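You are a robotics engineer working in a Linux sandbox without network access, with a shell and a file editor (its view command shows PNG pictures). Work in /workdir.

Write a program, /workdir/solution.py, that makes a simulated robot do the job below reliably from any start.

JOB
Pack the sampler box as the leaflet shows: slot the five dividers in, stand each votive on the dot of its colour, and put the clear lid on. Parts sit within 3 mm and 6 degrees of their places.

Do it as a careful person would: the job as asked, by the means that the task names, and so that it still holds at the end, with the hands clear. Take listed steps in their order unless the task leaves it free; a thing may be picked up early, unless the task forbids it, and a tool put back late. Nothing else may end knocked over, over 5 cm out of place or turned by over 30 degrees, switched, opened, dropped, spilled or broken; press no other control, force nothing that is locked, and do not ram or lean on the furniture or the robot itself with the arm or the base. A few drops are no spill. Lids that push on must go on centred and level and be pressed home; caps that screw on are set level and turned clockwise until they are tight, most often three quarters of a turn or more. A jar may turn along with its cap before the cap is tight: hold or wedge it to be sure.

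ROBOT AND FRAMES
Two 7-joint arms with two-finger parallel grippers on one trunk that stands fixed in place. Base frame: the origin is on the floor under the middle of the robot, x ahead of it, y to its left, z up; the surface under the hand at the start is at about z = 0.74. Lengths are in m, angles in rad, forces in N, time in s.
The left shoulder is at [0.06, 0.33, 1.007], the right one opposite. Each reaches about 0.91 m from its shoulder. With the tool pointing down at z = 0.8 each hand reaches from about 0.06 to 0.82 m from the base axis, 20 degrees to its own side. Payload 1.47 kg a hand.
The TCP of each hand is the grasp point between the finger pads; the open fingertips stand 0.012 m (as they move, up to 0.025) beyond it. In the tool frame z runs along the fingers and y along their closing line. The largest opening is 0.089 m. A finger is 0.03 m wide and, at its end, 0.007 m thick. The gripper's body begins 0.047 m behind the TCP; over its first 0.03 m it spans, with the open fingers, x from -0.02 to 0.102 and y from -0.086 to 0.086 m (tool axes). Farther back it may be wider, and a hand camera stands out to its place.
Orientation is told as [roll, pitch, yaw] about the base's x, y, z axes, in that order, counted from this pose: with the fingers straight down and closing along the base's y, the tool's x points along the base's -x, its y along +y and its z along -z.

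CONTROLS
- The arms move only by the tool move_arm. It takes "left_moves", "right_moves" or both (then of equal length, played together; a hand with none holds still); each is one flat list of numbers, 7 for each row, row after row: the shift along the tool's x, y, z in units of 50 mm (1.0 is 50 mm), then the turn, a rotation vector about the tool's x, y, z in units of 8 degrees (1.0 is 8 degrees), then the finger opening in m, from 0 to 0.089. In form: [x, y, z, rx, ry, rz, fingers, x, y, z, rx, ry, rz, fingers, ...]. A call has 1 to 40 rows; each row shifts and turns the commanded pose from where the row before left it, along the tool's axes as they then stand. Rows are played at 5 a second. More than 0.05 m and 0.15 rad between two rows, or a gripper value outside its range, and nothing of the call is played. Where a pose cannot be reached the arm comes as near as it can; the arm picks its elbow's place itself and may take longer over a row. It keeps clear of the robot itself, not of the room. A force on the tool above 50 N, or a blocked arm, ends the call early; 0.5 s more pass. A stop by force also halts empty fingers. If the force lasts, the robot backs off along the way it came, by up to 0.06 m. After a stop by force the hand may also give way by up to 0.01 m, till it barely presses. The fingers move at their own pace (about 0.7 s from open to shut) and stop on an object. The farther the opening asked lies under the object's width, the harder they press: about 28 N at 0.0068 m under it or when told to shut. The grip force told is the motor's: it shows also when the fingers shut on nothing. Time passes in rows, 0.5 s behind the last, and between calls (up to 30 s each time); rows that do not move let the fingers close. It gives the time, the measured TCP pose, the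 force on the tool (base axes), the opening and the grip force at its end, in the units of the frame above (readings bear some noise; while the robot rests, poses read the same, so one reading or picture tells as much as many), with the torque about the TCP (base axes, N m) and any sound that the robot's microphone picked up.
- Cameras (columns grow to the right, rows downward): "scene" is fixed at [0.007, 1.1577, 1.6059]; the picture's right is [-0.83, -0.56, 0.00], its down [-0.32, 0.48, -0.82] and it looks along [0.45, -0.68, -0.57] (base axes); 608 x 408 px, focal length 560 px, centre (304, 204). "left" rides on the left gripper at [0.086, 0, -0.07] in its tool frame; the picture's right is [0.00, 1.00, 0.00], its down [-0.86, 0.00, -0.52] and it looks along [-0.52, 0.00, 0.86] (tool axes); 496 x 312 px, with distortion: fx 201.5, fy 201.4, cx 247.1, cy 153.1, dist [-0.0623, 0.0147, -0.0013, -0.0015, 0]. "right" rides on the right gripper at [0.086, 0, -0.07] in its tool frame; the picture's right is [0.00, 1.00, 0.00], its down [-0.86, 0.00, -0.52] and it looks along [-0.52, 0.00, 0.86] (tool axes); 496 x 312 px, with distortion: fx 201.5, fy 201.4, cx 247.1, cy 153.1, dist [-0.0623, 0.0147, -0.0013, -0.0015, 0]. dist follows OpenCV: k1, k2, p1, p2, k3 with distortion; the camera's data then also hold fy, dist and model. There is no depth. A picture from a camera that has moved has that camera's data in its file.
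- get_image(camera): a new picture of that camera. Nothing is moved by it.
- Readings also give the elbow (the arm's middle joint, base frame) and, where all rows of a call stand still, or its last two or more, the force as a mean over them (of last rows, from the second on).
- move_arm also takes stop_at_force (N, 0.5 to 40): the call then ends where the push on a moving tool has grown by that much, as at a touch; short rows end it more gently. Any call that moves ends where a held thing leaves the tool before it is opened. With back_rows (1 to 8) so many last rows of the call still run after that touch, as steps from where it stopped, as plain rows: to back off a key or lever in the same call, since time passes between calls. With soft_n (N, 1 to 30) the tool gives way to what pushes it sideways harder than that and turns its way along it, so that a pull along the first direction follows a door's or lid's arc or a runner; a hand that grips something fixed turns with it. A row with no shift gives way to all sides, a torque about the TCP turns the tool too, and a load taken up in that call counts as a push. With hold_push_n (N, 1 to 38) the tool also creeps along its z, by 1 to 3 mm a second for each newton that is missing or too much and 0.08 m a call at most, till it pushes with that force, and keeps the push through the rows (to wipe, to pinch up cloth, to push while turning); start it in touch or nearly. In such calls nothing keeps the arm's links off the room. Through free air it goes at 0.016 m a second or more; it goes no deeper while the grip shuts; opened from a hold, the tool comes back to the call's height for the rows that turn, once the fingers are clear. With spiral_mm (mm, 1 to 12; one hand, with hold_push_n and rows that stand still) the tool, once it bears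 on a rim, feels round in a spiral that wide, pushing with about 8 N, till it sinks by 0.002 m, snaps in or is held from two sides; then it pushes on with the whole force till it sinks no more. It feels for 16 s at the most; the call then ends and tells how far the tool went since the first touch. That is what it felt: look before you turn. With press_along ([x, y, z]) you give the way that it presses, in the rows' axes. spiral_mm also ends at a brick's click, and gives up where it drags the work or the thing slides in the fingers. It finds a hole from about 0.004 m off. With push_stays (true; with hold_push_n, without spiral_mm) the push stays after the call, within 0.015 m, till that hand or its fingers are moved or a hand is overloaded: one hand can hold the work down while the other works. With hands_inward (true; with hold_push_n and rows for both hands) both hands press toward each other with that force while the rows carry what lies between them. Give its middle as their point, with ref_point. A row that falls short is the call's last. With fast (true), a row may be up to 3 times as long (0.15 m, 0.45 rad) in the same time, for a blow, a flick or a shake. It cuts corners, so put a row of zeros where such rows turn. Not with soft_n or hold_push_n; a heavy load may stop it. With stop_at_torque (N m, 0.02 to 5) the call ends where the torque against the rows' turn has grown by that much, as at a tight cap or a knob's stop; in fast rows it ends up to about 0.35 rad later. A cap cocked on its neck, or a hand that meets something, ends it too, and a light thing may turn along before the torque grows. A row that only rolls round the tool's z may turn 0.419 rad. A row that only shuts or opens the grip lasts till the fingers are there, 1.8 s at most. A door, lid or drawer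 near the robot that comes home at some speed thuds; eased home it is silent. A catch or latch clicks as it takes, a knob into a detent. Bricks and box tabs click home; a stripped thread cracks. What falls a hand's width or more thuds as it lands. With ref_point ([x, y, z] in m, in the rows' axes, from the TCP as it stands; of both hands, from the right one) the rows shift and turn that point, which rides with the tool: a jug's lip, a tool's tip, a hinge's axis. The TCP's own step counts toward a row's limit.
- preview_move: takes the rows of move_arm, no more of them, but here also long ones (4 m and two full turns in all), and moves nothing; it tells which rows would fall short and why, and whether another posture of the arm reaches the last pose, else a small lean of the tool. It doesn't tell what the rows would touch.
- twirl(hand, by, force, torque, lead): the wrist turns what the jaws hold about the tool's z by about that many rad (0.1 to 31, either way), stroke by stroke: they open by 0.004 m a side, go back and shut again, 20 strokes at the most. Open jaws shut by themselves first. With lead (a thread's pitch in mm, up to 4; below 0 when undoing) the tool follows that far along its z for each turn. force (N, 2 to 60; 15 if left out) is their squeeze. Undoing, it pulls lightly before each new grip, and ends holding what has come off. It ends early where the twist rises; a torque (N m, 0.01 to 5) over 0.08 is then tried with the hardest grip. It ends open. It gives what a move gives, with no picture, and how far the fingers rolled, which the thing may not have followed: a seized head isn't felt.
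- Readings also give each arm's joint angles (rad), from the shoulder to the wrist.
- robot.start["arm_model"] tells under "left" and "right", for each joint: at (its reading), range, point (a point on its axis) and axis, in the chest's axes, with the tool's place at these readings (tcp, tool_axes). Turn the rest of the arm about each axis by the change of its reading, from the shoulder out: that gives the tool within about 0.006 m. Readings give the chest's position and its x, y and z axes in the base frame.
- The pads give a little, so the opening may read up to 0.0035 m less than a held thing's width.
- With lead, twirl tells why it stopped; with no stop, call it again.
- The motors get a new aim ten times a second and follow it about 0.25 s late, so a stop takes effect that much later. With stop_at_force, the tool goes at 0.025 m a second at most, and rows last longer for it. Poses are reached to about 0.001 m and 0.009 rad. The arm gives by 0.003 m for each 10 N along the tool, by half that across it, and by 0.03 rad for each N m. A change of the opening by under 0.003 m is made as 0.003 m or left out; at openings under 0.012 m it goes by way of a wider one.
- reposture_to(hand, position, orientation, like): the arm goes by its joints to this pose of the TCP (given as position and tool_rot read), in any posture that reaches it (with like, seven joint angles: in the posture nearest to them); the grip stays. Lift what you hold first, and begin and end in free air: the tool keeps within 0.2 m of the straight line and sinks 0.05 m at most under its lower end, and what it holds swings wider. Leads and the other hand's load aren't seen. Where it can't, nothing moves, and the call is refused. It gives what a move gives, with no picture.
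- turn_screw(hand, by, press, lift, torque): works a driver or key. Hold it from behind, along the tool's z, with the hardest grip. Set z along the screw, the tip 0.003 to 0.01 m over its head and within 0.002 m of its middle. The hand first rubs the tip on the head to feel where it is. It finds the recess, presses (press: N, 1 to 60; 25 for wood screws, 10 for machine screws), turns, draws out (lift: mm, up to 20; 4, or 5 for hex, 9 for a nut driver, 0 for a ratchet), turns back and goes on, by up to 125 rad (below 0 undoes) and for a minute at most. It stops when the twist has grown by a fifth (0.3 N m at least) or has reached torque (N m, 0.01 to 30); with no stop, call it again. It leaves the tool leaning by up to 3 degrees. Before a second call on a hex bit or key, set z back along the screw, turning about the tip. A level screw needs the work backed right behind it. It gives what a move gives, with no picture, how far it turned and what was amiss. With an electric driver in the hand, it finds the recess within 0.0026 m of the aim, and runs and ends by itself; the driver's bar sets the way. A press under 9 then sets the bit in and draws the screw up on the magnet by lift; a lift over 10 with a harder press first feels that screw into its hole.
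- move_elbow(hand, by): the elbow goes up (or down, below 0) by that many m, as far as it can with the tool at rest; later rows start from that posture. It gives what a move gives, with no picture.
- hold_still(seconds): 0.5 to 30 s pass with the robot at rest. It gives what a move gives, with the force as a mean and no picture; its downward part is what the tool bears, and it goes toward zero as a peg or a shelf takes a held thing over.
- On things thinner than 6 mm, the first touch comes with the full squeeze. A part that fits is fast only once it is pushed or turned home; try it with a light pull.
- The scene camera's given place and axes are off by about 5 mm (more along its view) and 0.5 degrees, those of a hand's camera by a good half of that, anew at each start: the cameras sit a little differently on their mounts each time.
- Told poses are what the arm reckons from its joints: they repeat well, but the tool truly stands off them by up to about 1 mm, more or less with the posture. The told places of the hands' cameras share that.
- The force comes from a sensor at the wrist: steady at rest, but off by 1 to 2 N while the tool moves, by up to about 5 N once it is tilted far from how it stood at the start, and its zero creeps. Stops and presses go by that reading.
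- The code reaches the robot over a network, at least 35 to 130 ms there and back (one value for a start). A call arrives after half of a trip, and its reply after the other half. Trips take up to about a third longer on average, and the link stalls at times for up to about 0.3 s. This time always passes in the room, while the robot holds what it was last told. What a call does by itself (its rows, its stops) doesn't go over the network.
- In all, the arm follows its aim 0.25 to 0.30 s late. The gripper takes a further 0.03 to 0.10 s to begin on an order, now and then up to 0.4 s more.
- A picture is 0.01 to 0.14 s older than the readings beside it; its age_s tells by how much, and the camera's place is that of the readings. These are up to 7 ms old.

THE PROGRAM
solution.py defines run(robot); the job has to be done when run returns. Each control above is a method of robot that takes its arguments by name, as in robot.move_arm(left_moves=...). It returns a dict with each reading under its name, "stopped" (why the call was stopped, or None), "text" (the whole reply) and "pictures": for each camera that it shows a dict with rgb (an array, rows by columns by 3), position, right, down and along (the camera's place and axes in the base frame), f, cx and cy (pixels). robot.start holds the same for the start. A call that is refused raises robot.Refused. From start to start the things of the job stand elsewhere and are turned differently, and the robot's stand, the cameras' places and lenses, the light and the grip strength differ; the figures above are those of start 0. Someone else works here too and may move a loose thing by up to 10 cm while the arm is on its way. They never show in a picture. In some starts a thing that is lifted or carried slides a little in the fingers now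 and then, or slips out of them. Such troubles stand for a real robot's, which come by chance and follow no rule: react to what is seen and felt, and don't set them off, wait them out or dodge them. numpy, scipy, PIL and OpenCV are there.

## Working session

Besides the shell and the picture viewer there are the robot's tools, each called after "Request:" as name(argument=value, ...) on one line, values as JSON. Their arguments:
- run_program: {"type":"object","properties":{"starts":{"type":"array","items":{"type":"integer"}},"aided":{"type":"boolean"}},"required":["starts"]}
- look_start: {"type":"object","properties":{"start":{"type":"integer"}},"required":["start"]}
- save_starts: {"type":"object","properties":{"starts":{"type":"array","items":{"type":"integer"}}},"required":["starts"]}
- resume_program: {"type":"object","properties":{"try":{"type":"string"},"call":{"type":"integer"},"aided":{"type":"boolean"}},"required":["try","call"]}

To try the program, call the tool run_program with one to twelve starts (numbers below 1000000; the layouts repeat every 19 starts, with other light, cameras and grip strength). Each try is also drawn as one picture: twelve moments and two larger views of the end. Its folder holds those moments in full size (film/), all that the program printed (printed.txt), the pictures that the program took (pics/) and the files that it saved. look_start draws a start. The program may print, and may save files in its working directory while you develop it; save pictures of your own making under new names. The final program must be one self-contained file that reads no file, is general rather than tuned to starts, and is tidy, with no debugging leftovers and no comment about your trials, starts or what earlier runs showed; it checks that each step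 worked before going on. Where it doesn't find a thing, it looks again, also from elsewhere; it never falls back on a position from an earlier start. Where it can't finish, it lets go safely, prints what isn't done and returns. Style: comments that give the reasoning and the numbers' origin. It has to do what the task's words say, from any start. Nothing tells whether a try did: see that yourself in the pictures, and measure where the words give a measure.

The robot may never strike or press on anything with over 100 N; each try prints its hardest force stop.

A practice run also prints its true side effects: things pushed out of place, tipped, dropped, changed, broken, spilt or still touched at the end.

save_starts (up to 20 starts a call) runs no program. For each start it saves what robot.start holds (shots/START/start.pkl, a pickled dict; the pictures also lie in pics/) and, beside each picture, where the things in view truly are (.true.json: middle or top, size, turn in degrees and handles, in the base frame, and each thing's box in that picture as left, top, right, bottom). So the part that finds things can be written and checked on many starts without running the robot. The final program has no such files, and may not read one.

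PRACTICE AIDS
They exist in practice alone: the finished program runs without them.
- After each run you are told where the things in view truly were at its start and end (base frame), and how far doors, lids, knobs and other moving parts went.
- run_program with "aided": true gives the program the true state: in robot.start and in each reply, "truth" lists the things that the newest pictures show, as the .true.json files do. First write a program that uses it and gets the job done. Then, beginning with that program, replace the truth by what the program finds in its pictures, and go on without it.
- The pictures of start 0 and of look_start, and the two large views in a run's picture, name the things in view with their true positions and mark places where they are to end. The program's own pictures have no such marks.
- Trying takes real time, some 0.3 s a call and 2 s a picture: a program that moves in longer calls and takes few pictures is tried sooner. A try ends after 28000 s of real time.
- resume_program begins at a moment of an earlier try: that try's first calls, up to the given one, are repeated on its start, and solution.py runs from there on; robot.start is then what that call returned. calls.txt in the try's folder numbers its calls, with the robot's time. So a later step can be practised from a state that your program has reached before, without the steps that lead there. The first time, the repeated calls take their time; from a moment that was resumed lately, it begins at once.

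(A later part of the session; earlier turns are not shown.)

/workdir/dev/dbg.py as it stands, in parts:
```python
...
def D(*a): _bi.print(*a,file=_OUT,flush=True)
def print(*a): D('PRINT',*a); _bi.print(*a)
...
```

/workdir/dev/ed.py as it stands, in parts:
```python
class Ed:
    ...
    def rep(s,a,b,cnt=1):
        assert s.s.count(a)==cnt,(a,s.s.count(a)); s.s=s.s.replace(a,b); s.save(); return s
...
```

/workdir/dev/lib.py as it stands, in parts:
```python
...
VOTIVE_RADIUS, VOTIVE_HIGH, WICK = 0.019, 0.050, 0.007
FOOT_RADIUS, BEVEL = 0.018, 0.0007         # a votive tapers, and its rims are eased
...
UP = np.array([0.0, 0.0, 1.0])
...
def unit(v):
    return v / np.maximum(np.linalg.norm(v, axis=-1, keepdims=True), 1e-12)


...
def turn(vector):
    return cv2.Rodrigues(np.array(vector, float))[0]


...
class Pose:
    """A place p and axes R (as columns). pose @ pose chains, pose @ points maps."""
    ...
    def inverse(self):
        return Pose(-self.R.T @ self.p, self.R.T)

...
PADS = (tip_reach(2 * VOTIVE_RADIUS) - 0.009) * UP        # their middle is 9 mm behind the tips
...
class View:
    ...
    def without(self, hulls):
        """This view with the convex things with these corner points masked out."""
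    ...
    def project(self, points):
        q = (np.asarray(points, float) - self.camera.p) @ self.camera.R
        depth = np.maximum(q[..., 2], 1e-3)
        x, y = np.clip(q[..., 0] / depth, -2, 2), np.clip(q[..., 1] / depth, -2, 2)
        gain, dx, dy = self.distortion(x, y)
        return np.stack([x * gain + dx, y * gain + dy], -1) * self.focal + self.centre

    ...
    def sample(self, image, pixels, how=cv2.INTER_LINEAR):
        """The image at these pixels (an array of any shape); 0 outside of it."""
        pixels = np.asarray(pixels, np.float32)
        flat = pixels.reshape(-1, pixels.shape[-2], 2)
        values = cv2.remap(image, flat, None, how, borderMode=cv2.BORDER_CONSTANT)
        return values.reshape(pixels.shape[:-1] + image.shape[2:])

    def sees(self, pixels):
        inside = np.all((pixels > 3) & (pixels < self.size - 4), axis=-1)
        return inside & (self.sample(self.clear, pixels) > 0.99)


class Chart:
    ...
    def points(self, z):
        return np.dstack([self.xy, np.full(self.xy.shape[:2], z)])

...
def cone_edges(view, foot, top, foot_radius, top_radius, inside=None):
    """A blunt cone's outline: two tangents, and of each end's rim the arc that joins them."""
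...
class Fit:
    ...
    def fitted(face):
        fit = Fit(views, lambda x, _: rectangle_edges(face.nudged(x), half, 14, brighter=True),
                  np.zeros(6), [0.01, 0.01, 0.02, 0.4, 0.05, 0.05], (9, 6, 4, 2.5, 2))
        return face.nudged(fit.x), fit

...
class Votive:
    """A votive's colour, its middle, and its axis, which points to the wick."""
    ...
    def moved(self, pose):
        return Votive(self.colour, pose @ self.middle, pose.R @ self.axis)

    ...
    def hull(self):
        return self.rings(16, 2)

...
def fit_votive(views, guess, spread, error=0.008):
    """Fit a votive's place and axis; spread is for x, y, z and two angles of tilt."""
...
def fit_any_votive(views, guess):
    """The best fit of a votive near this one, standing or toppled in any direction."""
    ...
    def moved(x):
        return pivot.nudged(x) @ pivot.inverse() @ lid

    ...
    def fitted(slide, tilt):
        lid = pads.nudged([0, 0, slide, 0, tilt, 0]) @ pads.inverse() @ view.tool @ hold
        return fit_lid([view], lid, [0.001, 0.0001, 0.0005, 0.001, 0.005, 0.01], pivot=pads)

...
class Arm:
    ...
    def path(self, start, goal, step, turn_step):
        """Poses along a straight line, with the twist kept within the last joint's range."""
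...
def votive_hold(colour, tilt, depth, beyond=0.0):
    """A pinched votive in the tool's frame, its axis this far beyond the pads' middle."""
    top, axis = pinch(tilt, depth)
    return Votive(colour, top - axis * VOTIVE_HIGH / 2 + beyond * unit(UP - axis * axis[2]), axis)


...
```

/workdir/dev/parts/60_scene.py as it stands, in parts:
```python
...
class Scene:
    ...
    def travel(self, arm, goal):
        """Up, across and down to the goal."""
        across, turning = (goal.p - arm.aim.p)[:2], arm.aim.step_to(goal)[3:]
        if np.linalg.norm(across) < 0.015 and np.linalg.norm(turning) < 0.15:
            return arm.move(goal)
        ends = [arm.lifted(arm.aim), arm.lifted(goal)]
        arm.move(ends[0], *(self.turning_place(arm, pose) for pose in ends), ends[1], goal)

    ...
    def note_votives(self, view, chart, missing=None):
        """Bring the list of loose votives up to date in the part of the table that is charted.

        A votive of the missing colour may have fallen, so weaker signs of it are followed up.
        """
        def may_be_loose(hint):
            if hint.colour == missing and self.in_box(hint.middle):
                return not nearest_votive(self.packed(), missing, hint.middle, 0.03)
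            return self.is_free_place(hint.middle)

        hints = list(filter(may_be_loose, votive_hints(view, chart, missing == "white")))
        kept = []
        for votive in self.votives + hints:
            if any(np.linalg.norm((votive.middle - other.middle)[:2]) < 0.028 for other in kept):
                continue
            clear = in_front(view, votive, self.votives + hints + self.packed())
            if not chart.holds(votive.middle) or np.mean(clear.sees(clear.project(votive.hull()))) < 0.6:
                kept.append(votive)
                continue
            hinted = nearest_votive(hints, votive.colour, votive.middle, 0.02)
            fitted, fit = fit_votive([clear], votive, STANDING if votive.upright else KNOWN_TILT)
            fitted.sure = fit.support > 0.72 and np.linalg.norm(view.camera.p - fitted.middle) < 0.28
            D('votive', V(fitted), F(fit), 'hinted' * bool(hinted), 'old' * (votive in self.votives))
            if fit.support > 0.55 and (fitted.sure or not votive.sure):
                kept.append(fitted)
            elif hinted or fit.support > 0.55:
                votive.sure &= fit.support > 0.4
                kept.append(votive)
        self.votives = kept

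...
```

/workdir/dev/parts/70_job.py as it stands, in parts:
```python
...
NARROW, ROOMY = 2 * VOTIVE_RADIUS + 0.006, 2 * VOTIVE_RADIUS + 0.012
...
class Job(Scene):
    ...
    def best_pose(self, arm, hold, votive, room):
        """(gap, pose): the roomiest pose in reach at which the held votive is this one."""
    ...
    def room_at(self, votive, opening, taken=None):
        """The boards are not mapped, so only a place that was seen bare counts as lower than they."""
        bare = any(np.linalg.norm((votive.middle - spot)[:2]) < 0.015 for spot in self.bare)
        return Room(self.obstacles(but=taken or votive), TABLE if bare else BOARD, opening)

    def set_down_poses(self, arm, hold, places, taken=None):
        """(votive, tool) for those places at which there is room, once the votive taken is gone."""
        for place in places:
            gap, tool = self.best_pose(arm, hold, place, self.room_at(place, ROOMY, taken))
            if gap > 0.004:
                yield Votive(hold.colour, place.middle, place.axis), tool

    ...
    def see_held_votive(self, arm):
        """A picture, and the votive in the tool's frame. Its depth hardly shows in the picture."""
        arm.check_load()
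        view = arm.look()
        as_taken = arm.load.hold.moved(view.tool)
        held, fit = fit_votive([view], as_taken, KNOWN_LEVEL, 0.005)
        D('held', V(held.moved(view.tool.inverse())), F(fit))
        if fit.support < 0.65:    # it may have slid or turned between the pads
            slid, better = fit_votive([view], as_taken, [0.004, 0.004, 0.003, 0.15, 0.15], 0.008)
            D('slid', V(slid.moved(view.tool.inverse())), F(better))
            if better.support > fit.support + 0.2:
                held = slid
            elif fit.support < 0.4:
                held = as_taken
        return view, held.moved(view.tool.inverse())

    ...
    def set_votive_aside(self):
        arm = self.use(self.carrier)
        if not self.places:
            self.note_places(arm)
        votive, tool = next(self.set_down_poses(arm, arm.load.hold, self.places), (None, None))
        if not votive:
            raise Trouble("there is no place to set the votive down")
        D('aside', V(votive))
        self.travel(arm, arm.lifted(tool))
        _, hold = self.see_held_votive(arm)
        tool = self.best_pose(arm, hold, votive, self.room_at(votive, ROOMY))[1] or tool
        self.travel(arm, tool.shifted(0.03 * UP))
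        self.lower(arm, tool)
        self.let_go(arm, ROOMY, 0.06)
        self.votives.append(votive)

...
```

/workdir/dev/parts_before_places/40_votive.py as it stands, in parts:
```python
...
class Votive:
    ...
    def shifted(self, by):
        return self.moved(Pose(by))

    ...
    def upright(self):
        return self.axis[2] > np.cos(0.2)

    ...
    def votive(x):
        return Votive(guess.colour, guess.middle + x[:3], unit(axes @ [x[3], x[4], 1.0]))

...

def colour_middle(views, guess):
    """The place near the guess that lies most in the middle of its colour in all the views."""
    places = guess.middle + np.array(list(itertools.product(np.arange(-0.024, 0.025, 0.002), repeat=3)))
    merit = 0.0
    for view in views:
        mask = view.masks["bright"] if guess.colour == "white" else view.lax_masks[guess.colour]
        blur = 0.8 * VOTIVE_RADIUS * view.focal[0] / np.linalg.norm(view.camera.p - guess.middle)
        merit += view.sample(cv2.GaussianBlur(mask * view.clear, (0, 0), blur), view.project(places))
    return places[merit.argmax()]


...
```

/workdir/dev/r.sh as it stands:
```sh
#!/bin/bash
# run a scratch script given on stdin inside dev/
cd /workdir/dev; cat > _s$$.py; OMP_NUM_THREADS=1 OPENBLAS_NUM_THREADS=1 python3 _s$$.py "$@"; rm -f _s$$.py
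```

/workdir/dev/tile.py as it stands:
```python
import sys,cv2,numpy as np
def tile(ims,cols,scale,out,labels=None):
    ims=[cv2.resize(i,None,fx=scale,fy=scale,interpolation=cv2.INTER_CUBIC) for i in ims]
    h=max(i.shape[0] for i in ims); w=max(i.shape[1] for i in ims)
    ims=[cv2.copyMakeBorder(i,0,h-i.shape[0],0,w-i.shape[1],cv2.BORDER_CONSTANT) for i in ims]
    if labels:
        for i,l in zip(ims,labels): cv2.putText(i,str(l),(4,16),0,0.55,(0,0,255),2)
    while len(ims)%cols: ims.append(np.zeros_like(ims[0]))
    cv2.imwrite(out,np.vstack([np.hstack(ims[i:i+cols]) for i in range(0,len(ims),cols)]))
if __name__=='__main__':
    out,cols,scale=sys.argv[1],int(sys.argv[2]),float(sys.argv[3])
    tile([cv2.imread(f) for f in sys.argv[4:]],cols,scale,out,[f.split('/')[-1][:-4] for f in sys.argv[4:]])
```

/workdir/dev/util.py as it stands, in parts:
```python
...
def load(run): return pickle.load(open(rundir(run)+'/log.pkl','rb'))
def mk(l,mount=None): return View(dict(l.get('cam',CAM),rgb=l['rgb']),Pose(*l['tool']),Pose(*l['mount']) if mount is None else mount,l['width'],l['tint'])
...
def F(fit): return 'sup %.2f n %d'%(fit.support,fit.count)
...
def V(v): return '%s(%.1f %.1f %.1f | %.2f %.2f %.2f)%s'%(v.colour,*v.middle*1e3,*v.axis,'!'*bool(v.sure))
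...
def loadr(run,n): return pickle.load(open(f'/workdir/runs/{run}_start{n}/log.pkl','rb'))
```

```bash
cd /workdir/dev; ./r.sh <<'E'
from util import *
import re,os
def spill(view,v,others):
    view=view.without([o.hull() for o in others])
    m=0.004
    es=cone_edges(view,v.foot-m*v.axis,v.top+m*v.axis,FOOT_RADIUS+m,VOTIVE_RADIUS+m)
    px=view.project(np.concatenate([e.points[np.broadcast_to(e.shown,len(e.points))] for e in es]))
    px=px[view.sees(px)]
    return float(np.mean(view.sample(view.masks[v.colour],px))) if len(px) else 0
rows=[]
for d in sorted(glob.glob('/workdir/runs/045_start*')+glob.glob('/workdir/runs/044_start*')):
    L=pickle.load(open(d+'/log.pkl','rb')); cur=None; pics={}
    for line in open(d+'/dbg.txt'):
        m=re.match(r'\s*\[pic (\d+)',line)
        if m: cur=int(m.group(1)); pics[cur]=[]
        m=re.match(r'votive (\w+)\(([^|]*)\|([^)]*)\)(!?) sup (\S+)',line)
        if m:
            v=Votive(m.group(1),np.array(m.group(2).split(),float)/1e3,unit(np.array(m.group(3).split(),float))); v.sure=bool(m.group(4)); v.sup=float(m.group(5)); pics[cur].append(v)
    for i,vs in pics.items():
        if not any(v.sure and v.colour!='white' for v in vs): continue
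        view=mk(L[i])
        for v in vs:
            if v.sure and v.colour!='white':
                rows.append((spill(view,v,[o for o in vs if o is not v and o.sup>0.5]),os.path.basename(d),i,V(v),v.sup))
rows.sort(reverse=True); print(len(rows))
for r in rows[:25]: print(r)
print(np.percentile([r[0] for r in rows],[50,90,95,99]))
E
```

```text
813
(0.25, '045_start420', 85, 'yellow(832.3 199.1 768.7 | 0.00 -0.00 1.00)!', 0.89)
(0.15167683362960815, '044_start371', 50, 'green(509.7 154.4 772.3 | 0.00 0.00 1.00)!', 0.95)
(0.09677419066429138, '045_start436', 48, 'red(626.3 271.5 772.2 | 0.00 -0.00 1.00)!', 0.76)
(0.0882352963089943, '044_start360', 56, 'red(627.8 272.7 771.5 | -0.00 0.00 1.00)!', 0.79)
(0.08571428805589676, '044_start322', 52, 'red(627.7 271.1 772.0 | -0.00 0.00 1.00)!', 0.73)
(0.0, '045_start436', 121, 'blue(692.0 270.1 771.6 | -0.00 0.00 1.00)!', 0.98)
(0.0, '045_start436', 117, 'green(558.4 269.7 772.3 | 0.00 0.00 1.00)!', 0.98)
(0.0, '045_start436', 113, 'yellow(400.4 149.2 765.3 | -0.00 0.00 1.00)!', 0.98)
(0.0, '045_start436', 112, 'yellow(399.3 149.2 764.1 | -0.00 -0.00 1.00)!', 0.93)
(0.0, '045_start436', 110, 'yellow(754.7 211.4 772.7 | -0.00 -0.00 1.00)!', 0.73)
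(0.0, '045_start436', 110, 'blue(692.8 270.9 772.7 | -0.00 0.00 1.00)!', 0.95)
(0.0, '045_start436', 105, 'red(401.0 149.9 763.6 | -0.00 0.00 1.00)!', 0.93)
(0.0, '045_start436', 104, 'red(400.1 150.5 763.8 | -0.00 -0.00 1.00)!', 0.98)
(0.0, '045_start436', 102, 'red(677.0 332.4 764.0 | -0.00 0.00 1.00)!', 0.93)
(0.0, '045_start436', 102, 'blue(692.6 270.0 772.5 | -0.00 0.00 1.00)!', 0.82)
(0.0, '045_start436', 97, 'purple(398.9 150.9 763.7 | -0.00 0.00 1.00)!', 0.91)
(0.0, '045_start436', 96, 'purple(398.3 150.5 763.4 | -0.00 0.00 1.00)!', 0.89)
(0.0, '045_start436', 94, 'purple(855.7 316.3 764.6 | -0.00 -0.00 1.00)!', 1.0)
(0.0, '045_start436', 92, 'yellow(753.8 209.5 772.1 | -0.00 -0.00 1.00)!', 0.82)
(0.0, '045_start436', 92, 'purple(855.2 315.8 764.3 | 0.00 -0.00 1.00)!', 0.98)
(0.0, '045_start436', 91, 'purple(855.2 317.0 764.0 | 0.00 -0.00 1.00)!', 0.93)
(0.0, '045_start436', 90, 'purple(854.0 318.2 757.0 | 0.00 -0.00 1.00)!', 0.74)
(0.0, '045_start436', 78, 'green(557.9 270.6 772.2 | 0.00 -0.00 1.00)!', 1.0)
(0.0, '045_start436', 78, 'blue(693.5 271.1 772.2 | 0.00 0.00 1.00)!', 0.95)
(0.0, '045_start436', 70, 'yellow(754.8 212.8 772.1 | -0.00 -0.00 1.00)!', 0.98)
[0. 0. 0. 0.]
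```

```bash
cd /workdir/dev; ./r.sh <<'E'
from util import *
L=loadr('045',420)
view=mk(L[88])
hold=votive_hold('yellow',np.radians(20),0.010)
print('planned',V(hold))
for a in (0,0.3,-0.3,0.6,-0.6,0.9,-0.9,1.2,-1.2):
    g=hold.moved(Pose(PADS)@Pose(R=turn(np.array([0,a,0])))@Pose(-PADS))
    s,f=fit_votive([view],g.moved(view.tool),[0.004,0.004,0.003,0.15,0.15],0.008)
    print(a,V(g),'->',V(s.moved(view.tool.inverse())),F(f))
s,f=fit_any_votive([view],hold.moved(view.tool)); print('any',V(s.moved(view.tool.inverse())),F(f))
E
```

```text
planned yellow(-5.1 0.0 29.7 | 0.34 0.00 -0.94)
0 yellow(-5.1 0.0 29.7 | 0.34 0.00 -0.94) -> yellow(-4.8 2.3 27.4 | 0.33 -0.00 -0.94) sup 0.00 n 0
0.3 yellow(-0.7 0.0 30.6 | 0.05 0.00 -1.00) -> yellow(-10.5 -1.3 28.4 | 0.17 -0.11 -0.98) sup 0.28 n 9
-0.3 yellow(-9.1 0.0 27.5 | 0.60 0.00 -0.80) -> yellow(-17.5 3.7 23.2 | 0.68 0.20 -0.71) sup 0.33 n 6
0.6 yellow(3.7 0.0 30.1 | -0.25 0.00 -0.97) -> yellow(5.7 -1.7 30.5 | -0.16 -0.18 -0.97) sup 0.34 n 12
-0.6 yellow(-12.2 0.0 24.3 | 0.81 0.00 -0.58) -> yellow(-17.1 -0.5 26.1 | 0.85 0.03 -0.52) sup 0.57 n 20
0.9 yellow(7.9 0.0 28.4 | -0.52 0.00 -0.85) -> yellow(9.2 0.1 29.4 | -0.54 -0.00 -0.84) sup 0.07 n 2
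-0.9 yellow(-14.2 0.0 20.3 | 0.95 0.00 -0.32) -> yellow(-18.2 1.0 24.6 | 0.91 -0.06 -0.40) sup 0.86 n 25
1.2 yellow(11.3 0.0 25.5 | -0.75 0.00 -0.66) -> yellow(14.7 -11.7 28.4 | -0.74 0.05 -0.67) sup 0.09 n 3
-1.2 yellow(-15.0 0.0 15.9 | 1.00 0.00 -0.02) -> yellow(-17.7 0.9 24.0 | 0.91 -0.06 -0.41) sup 0.81 n 26
any yellow(-18.4 0.9 24.8 | 0.91 -0.06 -0.40) sup 0.83 n 25
```

```bash
cd /workdir/dev; grep -h -B1 "^slid" ../runs/0[34]*/dbg.txt | grep -v "^--" | awk '{printf "%s ", $0; if (NR%2==0) print ""}' | sed 's/|[^)]*)/)/' | cut -c1-150 | awk '{print}' | sed -n 1,70p; grep -h "^held [a-z]*(" ../runs/0[34]*/dbg.txt | grep -v lid | wc -l
```

```text
held red(3.3 0.6 32.5 ) sup 0.57 n 16 slid red(-0.3 0.4 41.1 | 0.01 -0.01 -1.00) sup 0.94 n 29 
held red(3.3 0.8 32.5 ) sup 0.46 n 13 slid red(-0.2 0.4 40.9 | 0.01 -0.01 -1.00) sup 1.00 n 31 
held yellow(-3.1 -0.0 34.8 ) sup 0.55 n 16 slid yellow(-3.3 -0.3 33.9 | 0.27 0.04 -0.96) sup 0.66 n 19 
held yellow(-3.2 -0.1 34.8 ) sup 0.62 n 18 slid yellow(-3.1 -0.2 34.3 | 0.22 0.03 -0.98) sup 0.57 n 17 
held yellow(-3.1 -0.4 34.8 ) sup 0.60 n 18 slid yellow(-2.8 -0.4 34.5 | 0.18 0.01 -0.98) sup 0.67 n 20 
held yellow(-2.5 -0.2 35.0 ) sup 0.55 n 16 slid yellow(-2.3 -0.1 34.9 | 0.17 0.02 -0.98) sup 0.52 n 15 
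held yellow(-2.6 -0.1 35.0 ) sup 0.52 n 15 slid yellow(-3.7 -0.3 35.3 | 0.24 0.04 -0.97) sup 0.62 n 18 
held yellow(-4.0 -0.3 35.3 ) sup 0.50 n 15 slid yellow(-11.4 -1.3 40.8 | 0.14 0.07 -0.99) sup 0.50 n 16 
held yellow(-4.1 -0.3 35.3 ) sup 0.50 n 15 slid yellow(-10.9 -1.8 38.8 | 0.30 0.08 -0.95) sup 0.63 n 19 
held yellow(-3.7 -0.1 35.3 ) sup 0.55 n 17 slid yellow(-4.3 -0.2 37.4 | 0.20 0.00 -0.98) sup 0.87 n 27 
held yellow(-1.9 0.5 35.6 ) sup 0.40 n 12 slid yellow(-6.9 -1.1 36.6 | 0.39 0.06 -0.92) sup 0.61 n 19 
held red(-2.2 -0.9 35.7 ) sup 0.57 n 17 slid red(-5.4 -0.2 41.2 | 0.17 0.02 -0.99) sup 0.91 n 29 
held red(-2.2 -0.9 35.7 ) sup 0.57 n 17 slid red(-5.3 -0.3 41.2 | 0.17 0.02 -0.98) sup 0.84 n 27 
held blue(-6.0 0.1 36.3 ) sup 0.64 n 21 slid blue(-2.1 0.2 29.6 | 0.33 0.01 -0.94) sup 1.00 n 30 
held blue(-6.3 -0.2 36.2 ) sup 0.56 n 18 slid blue(-3.7 0.1 30.9 | 0.32 0.01 -0.95) sup 0.90 n 27 
held green(-2.5 -0.1 34.9 ) sup 0.55 n 16 slid green(-0.5 0.3 29.1 | 0.12 0.01 -0.99) sup 1.00 n 27 
held purple(-4.1 0.0 34.4 ) sup 0.59 n 17 slid purple(-1.6 -0.1 29.8 | 0.17 -0.00 -0.99) sup 1.00 n 27 
held purple(-4.8 -0.2 34.3 ) sup 0.62 n 18 slid purple(-2.5 -0.1 27.3 | 0.10 0.01 -1.00) sup 0.96 n 25 
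held red(-2.0 -0.3 35.4 ) sup 0.63 n 19 slid red(-4.2 0.1 38.0 | 0.17 -0.01 -0.99) sup 0.97 n 29 
held red(-1.8 0.1 34.9 ) sup 0.57 n 16 slid red(-3.8 0.1 38.7 | 0.17 -0.01 -0.98) sup 0.93 n 28 
held red(-0.0 -0.6 35.3 ) sup 0.52 n 15 slid red(-2.3 0.0 37.1 | 0.21 -0.01 -0.98) sup 0.87 n 26 
held blue(-3.0 -0.1 34.9 ) sup 0.47 n 14 slid blue(-0.0 0.4 27.8 | 0.14 0.00 -0.99) sup 0.96 n 26 
held blue(-3.2 0.2 34.9 ) sup 0.52 n 15 slid blue(-0.5 0.5 28.2 | 0.14 -0.00 -0.99) sup 1.00 n 27 
held yellow(-0.5 -0.0 32.1 ) sup 0.62 n 18 slid yellow(0.3 -0.1 31.1 | 0.01 -0.01 -1.00) sup 0.75 n 21 
held yellow(-3.6 -0.3 34.9 ) sup 0.62 n 18 slid yellow(-3.5 -0.3 33.9 | 0.26 0.04 -0.96) sup 0.87 n 26 
held purple(-5.0 0.3 34.1 ) sup 0.64 n 18 slid purple(-3.7 0.3 30.4 | 0.14 -0.00 -0.99) sup 0.96 n 26 
held purple(-5.4 0.7 34.1 ) sup 0.62 n 18 slid purple(-4.1 0.3 30.7 | 0.14 -0.01 -0.99) sup 0.93 n 25 
held purple(2.9 0.5 30.5 ) sup 0.63 n 19 slid purple(5.4 0.3 25.1 | -0.47 0.00 -0.88) sup 0.97 n 28 
held red(-0.2 0.3 31.7 ) sup 0.41 n 11 slid red(-3.4 0.2 36.7 | -0.05 0.00 -1.00) sup 0.87 n 27 
held red(-0.3 0.9 31.7 ) sup 0.50 n 14 slid red(-3.3 0.2 36.6 | -0.04 -0.01 -1.00) sup 1.00 n 29 
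held purple(-2.7 0.2 33.4 ) sup 0.48 n 13 slid purple(1.7 0.2 27.3 | 0.06 0.00 -1.00) sup 1.00 n 26 
held purple(-2.9 -0.2 33.4 ) sup 0.57 n 16 slid purple(-0.0 0.2 28.6 | 0.01 -0.00 -1.00) sup 0.92 n 24 
held red(-7.4 0.4 33.9 ) sup 0.62 n 18 slid red(-5.8 0.8 33.3 | 0.02 0.01 -1.00) sup 0.73 n 22 
held red(-6.2 -0.4 34.2 ) sup 0.40 n 12 slid red(-5.6 0.2 33.3 | 0.04 0.04 -1.00) sup 0.79 n 23 
held yellow(-2.7 0.3 35.3 ) sup 0.52 n 15 slid yellow(-2.6 0.1 34.2 | 0.28 0.04 -0.96) sup 0.55 n 16 
held yellow(-2.7 0.3 35.3 ) sup 0.48 n 14 slid yellow(-2.8 0.1 34.6 | 0.26 0.04 -0.96) sup 0.55 n 16 
held white(-1.2 -0.4 32.3 ) sup 0.59 n 17 slid white(0.8 -0.1 28.8 | 0.02 -0.00 -1.00) sup 0.88 n 23 
held white(-1.2 -0.4 32.2 ) sup 0.59 n 17 slid white(1.1 0.1 28.7 | 0.03 0.01 -1.00) sup 0.88 n 23 
held purple(-1.2 -0.0 35.3 ) sup 0.52 n 16 slid purple(2.2 0.1 28.4 | -0.16 0.02 -0.99) sup 0.96 n 27 
held purple(-1.3 -0.3 35.3 ) sup 0.61 n 19 slid purple(1.8 -0.0 29.0 | -0.15 0.00 -0.99) sup 1.00 n 28 
held blue(-2.4 0.1 32.8 ) sup 0.46 n 13 slid blue(1.7 -0.2 26.1 | 0.03 0.00 -1.00) sup 0.96 n 25 
held blue(-2.5 0.2 32.7 ) sup 0.54 n 15 slid blue(0.3 -0.1 27.0 | -0.01 0.00 -1.00) sup 1.00 n 26 
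held white(4.4 -0.4 30.3 ) sup 0.63 n 19 slid white(3.2 -1.8 33.0 | -0.59 -0.13 -0.80) sup 0.51 n 18 
held green(-2.7 0.3 35.3 ) sup 0.57 n 17 slid green(-1.5 0.4 32.0 | 0.15 -0.00 -0.99) sup 0.96 n 27 
held green(-2.6 0.4 35.3 ) sup 0.62 n 18 slid green(-1.0 0.5 31.4 | 0.16 -0.00 -0.99) sup 0.86 n 24 
held yellow(2.1 0.4 32.2 ) sup 0.56 n 15 slid yellow(0.3 0.5 36.9 | 0.03 0.02 -1.00) sup 0.97 n 28 
held yellow(2.1 0.4 32.3 ) sup 0.52 n 14 slid yellow(0.2 0.4 37.1 | 0.03 0.02 -1.00) sup 0.94 n 29 
held red(-3.4 0.6 21.1 ) sup 0.58 n 15 slid red(-2.8 0.5 19.8 | 0.99 0.01 -0.14) sup 0.93 n 25 
held blue(-1.6 -0.1 34.9 ) sup 0.55 n 16 slid blue(0.9 0.4 28.7 | 0.13 0.02 -0.99) sup 0.93 n 26 
held blue(-2.2 0.3 34.8 ) sup 0.50 n 15 slid blue(0.9 0.4 28.6 | 0.16 0.01 -0.99) sup 0.86 n 24 
held purple(-1.6 -0.1 21.0 ) sup 0.56 n 14 slid purple(-2.3 -0.0 21.8 | 0.96 0.00 -0.29) sup 0.81 n 22 
held yellow(-10.3 1.3 27.8 ) sup 0.26 n 8 slid yellow(-4.9 0.4 27.2 | 0.35 -0.01 -0.94) sup 0.22 n 6 
held yellow(-0.6 0.2 21.8 ) sup 0.59 n 16 slid yellow(-0.6 0.2 21.8 | 0.87 0.00 -0.50) sup 0.59 n 16 
held red(-1.4 0.8 32.5 ) sup 0.54 n 15 slid red(0.6 0.2 28.6 | 0.00 0.00 -1.00) sup 0.82 n 23 
held red(-4.0 -1.0 32.4 ) sup 0.39 n 11 slid red(1.3 0.2 28.0 | 0.03 0.00 -1.00) sup 0.85 n 23 
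held purple(-0.5 -0.2 20.9 ) sup 0.62 n 10 slid purple(-2.1 -0.1 23.9 | 0.81 0.01 -0.59) sup 0.81 n 13 
held yellow(-2.8 -0.0 34.1 ) sup 0.57 n 17 slid yellow(-2.8 -0.1 33.5 | 0.24 0.03 -0.97) sup 0.57 n 16 
held green(-1.8 -0.5 35.8 ) sup 0.65 n 20 slid green(-3.9 -0.3 40.2 | 0.18 0.01 -0.98) sup 0.97 n 31 
1873
```

```bash
cd /workdir/dev; python3 - <<'E'
from ed import Ed
e=Ed('40_votive.py')
e.rep('''def colour_middle(views, guess):''','''def colour_spills(view, votive):
    """Whether its colour goes on 4 mm beyond the outline, as where a leaning one is taken for upright."""
    foot, top = votive.foot - 0.004 * votive.axis, votive.top + 0.004 * votive.axis
    pixels = view.project(np.concatenate([
        edges.points[np.broadcast_to(edges.shown, len(edges.points))]
        for edges in cone_edges(view, foot, top, FOOT_RADIUS + 0.004, VOTIVE_RADIUS + 0.004)]))
    spilt = view.sample(view.masks[votive.colour], pixels) * view.sees(pixels)
    return votive.colour != "white" and spilt.mean() > 0.1        # white's mask holds the table as well


def colour_middle(views, guess):''')
e=Ed('60_scene.py')
e.rep('''            fitted.sure = fit.support > 0.72 and np.linalg.norm(view.camera.p - fitted.middle) < 0.28
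''','''            fitted.sure = (fit.support > 0.72 and np.linalg.norm(view.camera.p - fitted.middle) < 0.28
                           and not colour_spills(clear, fitted))
''')
e=Ed('70_job.py')
e.rep('''            if better.support > fit.support + 0.2:
                held = slid
            elif fit.support < 0.4:
                held = as_taken
''','''            if better.support > max(fit.support + 0.2, 0.5):
                held = slid
            elif fit.support < 0.4:
                turned, better = fit_any_votive([view], as_taken)
                D('turned', V(turned.moved(view.tool.inverse())), F(better))
                held = turned if better.support > 0.75 else as_taken
''')
e.rep('''    def set_down_poses(self, arm, hold, places, taken=None):''','''    def set_down_poses(self, arm, hold, places, taken=None, least_gap=0.004):''')
e.rep('''            if gap > 0.004:
                yield Votive(''','''            if gap > least_gap:
                yield Votive(''')
e.rep('''        tool = self.best_pose(arm, hold, votive, self.room_at(votive, ROOMY))[1] or tool
        self.travel(arm, tool.shifted(0.03 * UP))
''','''        votive, tool = next(self.set_down_poses(arm, hold, [votive, *self.places], None, 0.0), (votive, tool))
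        self.travel(arm, tool.shifted(0.03 * UP))
''')
E
./build.sh dev/dbg.py; ./r.sh <<'E'
from util import *
L=loadr('045',420)
print(colour_spills(mk(L[85]),Votive('yellow',[0.8323,0.1991,0.7687])))
E
./final.sh; ./build.sh dev/dbg.py
```

```text
True
```

Request:
run_program(starts=[420,439,440,441,443,444,445,446], aided=true)

```text
start 420: the program ran to its end; ended at 916 s after 439 calls; force stops 0; side effects: none; picture: runs/046_start420/film.png
truly, at the start (base frame, m): sampler box middle [0.586, -0.048, 0.757], turned 175.0 degrees; long divider middle [0.669, -0.323, 0.762], turned -90.0 degrees; long divider middle [0.638, -0.323, 0.762], turned -90.0 degrees; short divider middle [0.607, -0.323, 0.762], turned -90.0 degrees; short divider middle [0.576, -0.323, 0.762], turned -90.0 degrees; short divider middle [0.545, -0.323, 0.762], turned -90.0 degrees; votive middle [0.626, 0.27, 0.773], turned -90.0 degrees; votive middle [0.819, 0.199, 0.769], turned -85.0 degrees; votive middle [0.559, 0.203, 0.773], turned -90.0 degrees; votive middle [0.693, 0.27, 0.773], turned -90.0 degrees; votive middle [0.776, 0.125, 0.773], turned 42.0 degrees; votive middle [0.626, 0.203, 0.773], turned -90.0 degrees; votive middle [0.779, 0.263, 0.773], turned 100.0 degrees; votive middle [0.559, 0.136, 0.773], turned -90.0 degrees; votive middle [0.693, 0.203, 0.773], turned -90.0 degrees; votive middle [0.559, 0.27, 0.773], turned -90.0 degrees
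truly, at the end (base frame, m): sampler box middle [0.587, -0.047, 0.757], turned 175.0 degrees; long divider middle [0.584, -0.073, 0.761], turned -5.0 degrees; long divider middle [0.589, -0.021, 0.761], turned -5.0 degrees; short divider middle [0.535, -0.043, 0.761], turned 86.0 degrees; short divider middle [0.587, -0.048, 0.761], turned 85.0 degrees; short divider middle [0.639, -0.051, 0.761], turned 85.0 degrees; votive middle [0.513, 0.011, 0.772], turned -117.0 degrees; votive middle [0.61, -0.101, 0.772], turned -4.0 degrees; votive middle [0.617, 0.002, 0.772], turned -103.0 degrees; votive middle [0.505, -0.093, 0.772], turned -45.0 degrees; votive middle [0.665, -0.054, 0.772], turned 0.0 degrees; votive middle [0.613, -0.049, 0.772], turned -140.0 degrees; votive middle [0.561, -0.044, 0.772], turned 148.0 degrees; votive middle [0.509, -0.04, 0.772], turned -30.0 degrees; votive middle [0.669, -0.002, 0.772], turned -105.0 degrees; votive middle [0.557, -0.096, 0.772], turned -42.0 degrees
stand votive 6 (white) on its dot: the fingers did not find the part
The box is packed and closed.

start 439: the program ran to its end; ended at 992 s after 478 calls; force stops 0; side effects: none; picture: runs/046_start439/film.png
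truly, at the start (base frame, m): sampler box middle [0.586, -0.048, 0.757], turned 175.0 degrees; long divider middle [0.669, -0.323, 0.762], turned -90.0 degrees; long divider middle [0.638, -0.323, 0.762], turned -90.0 degrees; short divider middle [0.607, -0.323, 0.762], turned -90.0 degrees; short divider middle [0.576, -0.323, 0.762], turned -90.0 degrees; short divider middle [0.545, -0.323, 0.762], turned -90.0 degrees; votive middle [0.626, 0.27, 0.773], turned -90.0 degrees; votive middle [0.819, 0.199, 0.769], turned -85.0 degrees; votive middle [0.559, 0.203, 0.773], turned -90.0 degrees; votive middle [0.693, 0.27, 0.773], turned -90.0 degrees; votive middle [0.776, 0.125, 0.773], turned 42.0 degrees; votive middle [0.626, 0.203, 0.773], turned -90.0 degrees; votive middle [0.779, 0.263, 0.773], turned 100.0 degrees; votive middle [0.559, 0.136, 0.773], turned -90.0 degrees; votive middle [0.693, 0.203, 0.773], turned -90.0 degrees; votive middle [0.559, 0.27, 0.773], turned -90.0 degrees
truly, at the end (base frame, m): sampler box middle [0.585, -0.048, 0.757], turned 175.0 degrees; long divider middle [0.583, -0.074, 0.761], turned -5.0 degrees; long divider middle [0.587, -0.022, 0.761], turned -5.0 degrees; short divider middle [0.586, -0.049, 0.761], turned 85.0 degrees; short divider middle [0.637, -0.053, 0.761], turned 85.0 degrees; short divider middle [0.534, -0.044, 0.761], turned 85.0 degrees; votive middle [0.513, 0.01, 0.772], turned -104.0 degrees; votive middle [0.607, -0.102, 0.772], turned -4.0 degrees; votive middle [0.617, 0.001, 0.772], turned -105.0 degrees; votive middle [0.504, -0.094, 0.772], turned -45.0 degrees; votive middle [0.663, -0.055, 0.772], turned -4.0 degrees; votive middle [0.612, -0.05, 0.772], turned -39.0 degrees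; votive middle [0.56, -0.047, 0.772], turned 148.0 degrees; votive middle [0.508, -0.042, 0.772], turned 151.0 degrees; votive middle [0.668, -0.003, 0.772], turned -105.0 degrees; votive middle [0.555, -0.098, 0.772], turned -41.0 degrees
stand votive 9 (red) on its dot: the fingers did not find the part
The box is packed and closed.

start 440: the program ran to its end; ended at 800 s after 408 calls; force stops 0; side effects: none; picture: runs/046_start440/film.png
truly, at the start (base frame, m): sampler box middle [0.525, -0.091, 0.757], turned -88.0 degrees; long divider middle [0.619, -0.373, 0.762], turned -90.0 degrees; long divider middle [0.588, -0.373, 0.762], turned -90.0 degrees; short divider middle [0.557, -0.373, 0.762], turned -90.0 degrees; short divider middle [0.526, -0.373, 0.762], turned -90.0 degrees; short divider middle [0.495, -0.373, 0.762], turned -90.0 degrees; votive middle [0.577, 0.22, 0.773], turned -90.0 degrees; votive middle [0.648, 0.066, 0.773], turned -55.0 degrees; votive middle [0.51, 0.153, 0.773], turned -90.0 degrees; votive middle [0.644, 0.22, 0.773], turned -90.0 degrees; votive middle [0.711, 0.086, 0.773], turned -90.0 degrees; votive middle [0.577, 0.153, 0.773], turned -90.0 degrees; votive middle [0.585, 0.333, 0.765], turned 142.0 degrees; votive middle [0.51, 0.086, 0.773], turned -90.0 degrees; votive middle [0.644, 0.153, 0.773], turned -90.0 degrees; votive middle [0.51, 0.22, 0.773], turned -90.0 degrees
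truly, at the end (base frame, m): sampler box middle [0.525, -0.091, 0.757], turned -88.0 degrees; long divider middle [0.499, -0.092, 0.761], turned -88.0 degrees; long divider middle [0.551, -0.09, 0.761], turned -88.0 degrees; short divider middle [0.523, -0.04, 0.761], turned 2.0 degrees; short divider middle [0.525, -0.092, 0.761], turned 2.0 degrees; short divider middle [0.527, -0.144, 0.761], turned 2.0 degrees; votive middle [0.478, -0.172, 0.772], turned -112.0 degrees; votive middle [0.576, -0.064, 0.772], turned -79.0 degrees; votive middle [0.579, -0.115, 0.772], turned -117.0 degrees; votive middle [0.47, -0.015, 0.772], turned -123.0 degrees; votive middle [0.523, -0.013, 0.772], turned -112.0 degrees; votive middle [0.527, -0.117, 0.772], turned -121.0 degrees; votive middle [0.524, -0.066, 0.772], turned 100.0 degrees; votive middle [0.528, -0.169, 0.772], turned -93.0 degrees; votive middle [0.58, -0.167, 0.772], turned -102.0 degrees; votive middle [0.473, -0.067, 0.772], turned -33.0 degrees
The box is packed and closed.

start 441: the program ran to its end; ended at 787 s after 375 calls; force stops 0; side effects: none; picture: runs/046_start441/film.png
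truly, at the start (base frame, m): sampler box middle [0.551, 0.057, 0.757], turned 3.0 degrees; long divider middle [0.669, -0.223, 0.762], turned -90.0 degrees; long divider middle [0.638, -0.223, 0.762], turned -90.0 degrees; short divider middle [0.607, -0.223, 0.762], turned -90.0 degrees; short divider middle [0.576, -0.223, 0.762], turned -90.0 degrees; short divider middle [0.545, -0.223, 0.762], turned -90.0 degrees; votive middle [0.627, 0.37, 0.773], turned -90.0 degrees; votive middle [0.694, 0.236, 0.773], turned -90.0 degrees; votive middle [0.56, 0.303, 0.773], turned -90.0 degrees; votive middle [0.694, 0.37, 0.773], turned -90.0 degrees; votive middle [0.782, 0.27, 0.773], turned 168.0 degrees; votive middle [0.627, 0.303, 0.773], turned -90.0 degrees; votive middle [0.78, 0.35, 0.773], turned 105.0 degrees; votive middle [0.56, 0.236, 0.773], turned -90.0 degrees; votive middle [0.694, 0.303, 0.773], turned -90.0 degrees; votive middle [0.56, 0.37, 0.773], turned -90.0 degrees
truly, at the end (base frame, m): sampler box middle [0.551, 0.057, 0.757], turned 3.0 degrees; long divider middle [0.55, 0.083, 0.761], turned 3.0 degrees; long divider middle [0.553, 0.031, 0.761], turned 3.0 degrees; short divider middle [0.603, 0.06, 0.761], turned 93.0 degrees; short divider middle [0.551, 0.057, 0.761], turned 93.0 degrees; short divider middle [0.5, 0.055, 0.761], turned 93.0 degrees; votive middle [0.631, 0.008, 0.772], turned -120.0 degrees; votive middle [0.58, 0.006, 0.772], turned -111.0 degrees; votive middle [0.528, 0.003, 0.772], turned -123.0 degrees; votive middle [0.626, 0.111, 0.772], turned 132.0 degrees; votive middle [0.629, 0.059, 0.772], turned 42.0 degrees; votive middle [0.525, 0.055, 0.772], turned -129.0 degrees; votive middle [0.577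, 0.057, 0.772], turned -27.0 degrees; votive middle [0.473, 0.053, 0.772], turned -124.0 degrees; votive middle [0.475, 0.001, 0.772], turned -123.0 degrees; votive middle [0.575, 0.11, 0.772], turned -49.0 degrees
The box is packed and closed.

start 443: the program ran to its end; ended at 791 s after 381 calls; force stops 0; side effects: none; picture: runs/046_start443/film.png
truly, at the start (base frame, m): sampler box middle [0.626, 0.035, 0.757], turned -94.0 degrees; long divider middle [0.67, -0.228, 0.762], turned -90.0 degrees; long divider middle [0.639, -0.228, 0.762], turned -90.0 degrees; short divider middle [0.608, -0.228, 0.762], turned -90.0 degrees; short divider middle [0.577, -0.228, 0.762], turned -90.0 degrees; short divider middle [0.546, -0.227, 0.762], turned -90.0 degrees; votive middle [0.626, 0.37, 0.773], turned -90.0 degrees; votive middle [0.693, 0.236, 0.773], turned -90.0 degrees; votive middle [0.559, 0.303, 0.773], turned -90.0 degrees; votive middle [0.693, 0.37, 0.773], turned -90.0 degrees; votive middle [0.779, 0.24, 0.773], turned -116.0 degrees; votive middle [0.626, 0.303, 0.773], turned -90.0 degrees; votive middle [0.817, 0.474, 0.765], turned 143.0 degrees; votive middle [0.559, 0.236, 0.773], turned -90.0 degrees; votive middle [0.693, 0.303, 0.773], turned -90.0 degrees; votive middle [0.559, 0.37, 0.773], turned -90.0 degrees
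truly, at the end (base frame, m): sampler box middle [0.627, 0.035, 0.757], turned -93.0 degrees; long divider middle [0.6, 0.037, 0.761], turned 87.0 degrees; long divider middle [0.652, 0.034, 0.761], turned 87.0 degrees; short divider middle [0.629, 0.087, 0.761], turned -4.0 degrees; short divider middle [0.627, 0.035, 0.761], turned -4.0 degrees; short divider middle [0.623, -0.016, 0.761], turned -3.0 degrees; votive middle [0.57, -0.039, 0.772], turned -121.0 degrees; votive middle [0.68, 0.058, 0.772], turned -156.0 degrees; votive middle [0.676, 0.007, 0.772], turned -128.0 degrees; votive middle [0.579, 0.116, 0.772], turned -54.0 degrees; votive middle [0.632, 0.113, 0.772], turned -155.0 degrees; votive middle [0.625, 0.01, 0.772], turned -138.0 degrees; votive middle [0.629, 0.06, 0.772], turned 82.0 degrees; votive middle [0.622, -0.042, 0.772], turned -111.0 degrees; votive middle [0.674, -0.045, 0.772], turned -120.0 degrees; votive middle [0.576, 0.064, 0.772], turned -51.0 degrees
The box is packed and closed.

start 444: the program ran to its end; ended at 906 s after 435 calls; force stops 0; side effects: none; picture: runs/046_start444/film.png
truly, at the start (base frame, m): sampler box middle [0.584, 0.034, 0.757], turned -176.0 degrees; long divider middle [0.669, -0.223, 0.762], turned -90.0 degrees; long divider middle [0.638, -0.223, 0.762], turned -90.0 degrees; short divider middle [0.607, -0.223, 0.762], turned -90.0 degrees; short divider middle [0.576, -0.223, 0.762], turned -90.0 degrees; short divider middle [0.545, -0.223, 0.762], turned -90.0 degrees; votive middle [0.626, 0.37, 0.773], turned -90.0 degrees; votive middle [0.693, 0.236, 0.773], turned -90.0 degrees; votive middle [0.559, 0.303, 0.773], turned -90.0 degrees; votive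 middle [0.693, 0.37, 0.773], turned -90.0 degrees; votive middle [0.818, 0.232, 0.769], turned 0.0 degrees; votive middle [0.626, 0.303, 0.773], turned -90.0 degrees; votive middle [0.793, 0.327, 0.773], turned 38.0 degrees; votive middle [0.559, 0.236, 0.773], turned -90.0 degrees; votive middle [0.693, 0.303, 0.773], turned -90.0 degrees; votive middle [0.559, 0.37, 0.773], turned -90.0 degrees
truly, at the end (base frame, m): sampler box middle [0.584, 0.034, 0.757], turned -176.0 degrees; long divider middle [0.582, 0.06, 0.761], turned 4.0 degrees; long divider middle [0.586, 0.008, 0.761], turned 4.0 degrees; short divider middle [0.636, 0.038, 0.761], turned -86.0 degrees; short divider middle [0.533, 0.03, 0.761], turned 94.0 degrees; short divider middle [0.584, 0.034, 0.761], turned 94.0 degrees; votive middle [0.666, -0.012, 0.772], turned -120.0 degrees; votive middle [0.554, 0.084, 0.772], turned 147.0 degrees; votive middle [0.563, -0.019, 0.772], turned -120.0 degrees; votive middle [0.659, 0.091, 0.772], turned -132.0 degrees; votive middle [0.662, 0.04, 0.772], turned 88.0 degrees; votive middle [0.558, 0.033, 0.772], turned -129.0 degrees; votive middle [0.611, 0.036, 0.772], turned -5.0 degrees; votive middle [0.507, 0.029, 0.772], turned -126.0 degrees; votive middle [0.51, -0.023, 0.772], turned -123.0 degrees; votive middle [0.607, 0.088, 0.772], turned -136.0 degrees
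The box is packed and closed.

start 445: the program ran to its end; ended at 840 s after 403 calls; force stops 0; side effects: none; picture: runs/046_start445/film.png
truly, at the start (base frame, m): sampler box middle [0.555, -0.045, 0.757], turned -79.0 degrees; long divider middle [0.619, -0.323, 0.762], turned -90.0 degrees; long divider middle [0.588, -0.323, 0.762], turned -90.0 degrees; short divider middle [0.557, -0.323, 0.762], turned -90.0 degrees; short divider middle [0.526, -0.323, 0.762], turned -90.0 degrees; short divider middle [0.495, -0.323, 0.762], turned -90.0 degrees; votive middle [0.576, 0.27, 0.773], turned -90.0 degrees; votive middle [0.646, 0.126, 0.773], turned 96.0 degrees; votive middle [0.509, 0.203, 0.773], turned -90.0 degrees; votive middle [0.643, 0.27, 0.773], turned -90.0 degrees; votive middle [0.71, 0.136, 0.773], turned -90.0 degrees; votive middle [0.576, 0.203, 0.773], turned -90.0 degrees; votive middle [0.74, 0.296, 0.773], turned -81.0 degrees; votive middle [0.509, 0.136, 0.773], turned -90.0 degrees; votive middle [0.643, 0.203, 0.773], turned -90.0 degrees; votive middle [0.509, 0.27, 0.773], turned -90.0 degrees
truly, at the end (base frame, m): sampler box middle [0.555, -0.046, 0.757], turned -79.0 degrees; long divider middle [0.529, -0.051, 0.761], turned 101.0 degrees; long divider middle [0.58, -0.042, 0.761], turned 101.0 degrees; short divider middle [0.545, 0.005, 0.761], turned 11.0 degrees; short divider middle [0.554, -0.046, 0.761], turned 11.0 degrees; short divider middle [0.564, -0.098, 0.761], turned 11.0 degrees; votive middle [0.518, -0.133, 0.772], turned -111.0 degrees; votive middle [0.602, -0.012, 0.772], turned 81.0 degrees; votive middle [0.611, -0.062, 0.772], turned -118.0 degrees; votive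 middle [0.491, 0.02, 0.772], turned -119.0 degrees; votive middle [0.541, 0.03, 0.772], turned -105.0 degrees; votive middle [0.561, -0.073, 0.772], turned -178.0 degrees; votive middle [0.551, -0.021, 0.772], turned -111.0 degrees; votive middle [0.571, -0.123, 0.772], turned -95.0 degrees; votive middle [0.622, -0.114, 0.772], turned -96.0 degrees; votive middle [0.499, -0.03, 0.772], turned -112.0 degrees
The box is packed and closed.

start 446: the program ran to its end; ended at 839 s after 408 calls; force stops 0; side effects: none; picture: runs/046_start446/film.png
truly, at the start (base frame, m): sampler box middle [0.58, -0.055, 0.757], turned 163.0 degrees; long divider middle [0.62, -0.364, 0.762], turned -102.0 degrees; long divider middle [0.589, -0.358, 0.762], turned -102.0 degrees; short divider middle [0.559, -0.351, 0.762], turned -102.0 degrees; short divider middle [0.529, -0.345, 0.762], turned -102.0 degrees; short divider middle [0.498, -0.338, 0.762], turned -102.0 degrees; votive middle [0.577, 0.27, 0.773], turned -90.0 degrees; votive middle [0.697, 0.348, 0.765], turned 74.0 degrees; votive middle [0.51, 0.203, 0.773], turned -90.0 degrees; votive middle [0.644, 0.27, 0.773], turned -90.0 degrees; votive middle [0.711, 0.136, 0.773], turned -90.0 degrees; votive middle [0.577, 0.203, 0.773], turned -90.0 degrees; votive middle [0.858, 0.298, 0.765], turned 168.0 degrees; votive middle [0.51, 0.136, 0.773], turned -90.0 degrees; votive middle [0.644, 0.203, 0.773], turned -90.0 degrees; votive middle [0.51, 0.27, 0.773], turned -90.0 degrees
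truly, at the end (base frame, m): sampler box middle [0.58, -0.055, 0.757], turned 163.0 degrees; long divider middle [0.573, -0.08, 0.761], turned -17.0 degrees; long divider middle [0.588, -0.03, 0.761], turned -17.0 degrees; short divider middle [0.53, -0.041, 0.761], turned 73.0 degrees; short divider middle [0.58, -0.055, 0.761], turned 73.0 degrees; short divider middle [0.63, -0.07, 0.761], turned 73.0 degrees; votive middle [0.522, 0.016, 0.772], turned -93.0 degrees; votive middle [0.591, -0.112, 0.772], turned 98.0 degrees; votive middle [0.621, -0.014, 0.772], turned -93.0 degrees; votive middle [0.492, -0.083, 0.772], turned -54.0 degrees; votive middle [0.655, -0.078, 0.772], turned -153.0 degrees; votive middle [0.606, -0.064, 0.772], turned -139.0 degrees; votive middle [0.556, -0.048, 0.772], turned 105.0 degrees; votive middle [0.506, -0.033, 0.772], turned -39.0 degrees; votive middle [0.67, -0.028, 0.772], turned -93.0 degrees; votive middle [0.541, -0.097, 0.772], turned 126.0 degrees
The box is packed and closed.
```

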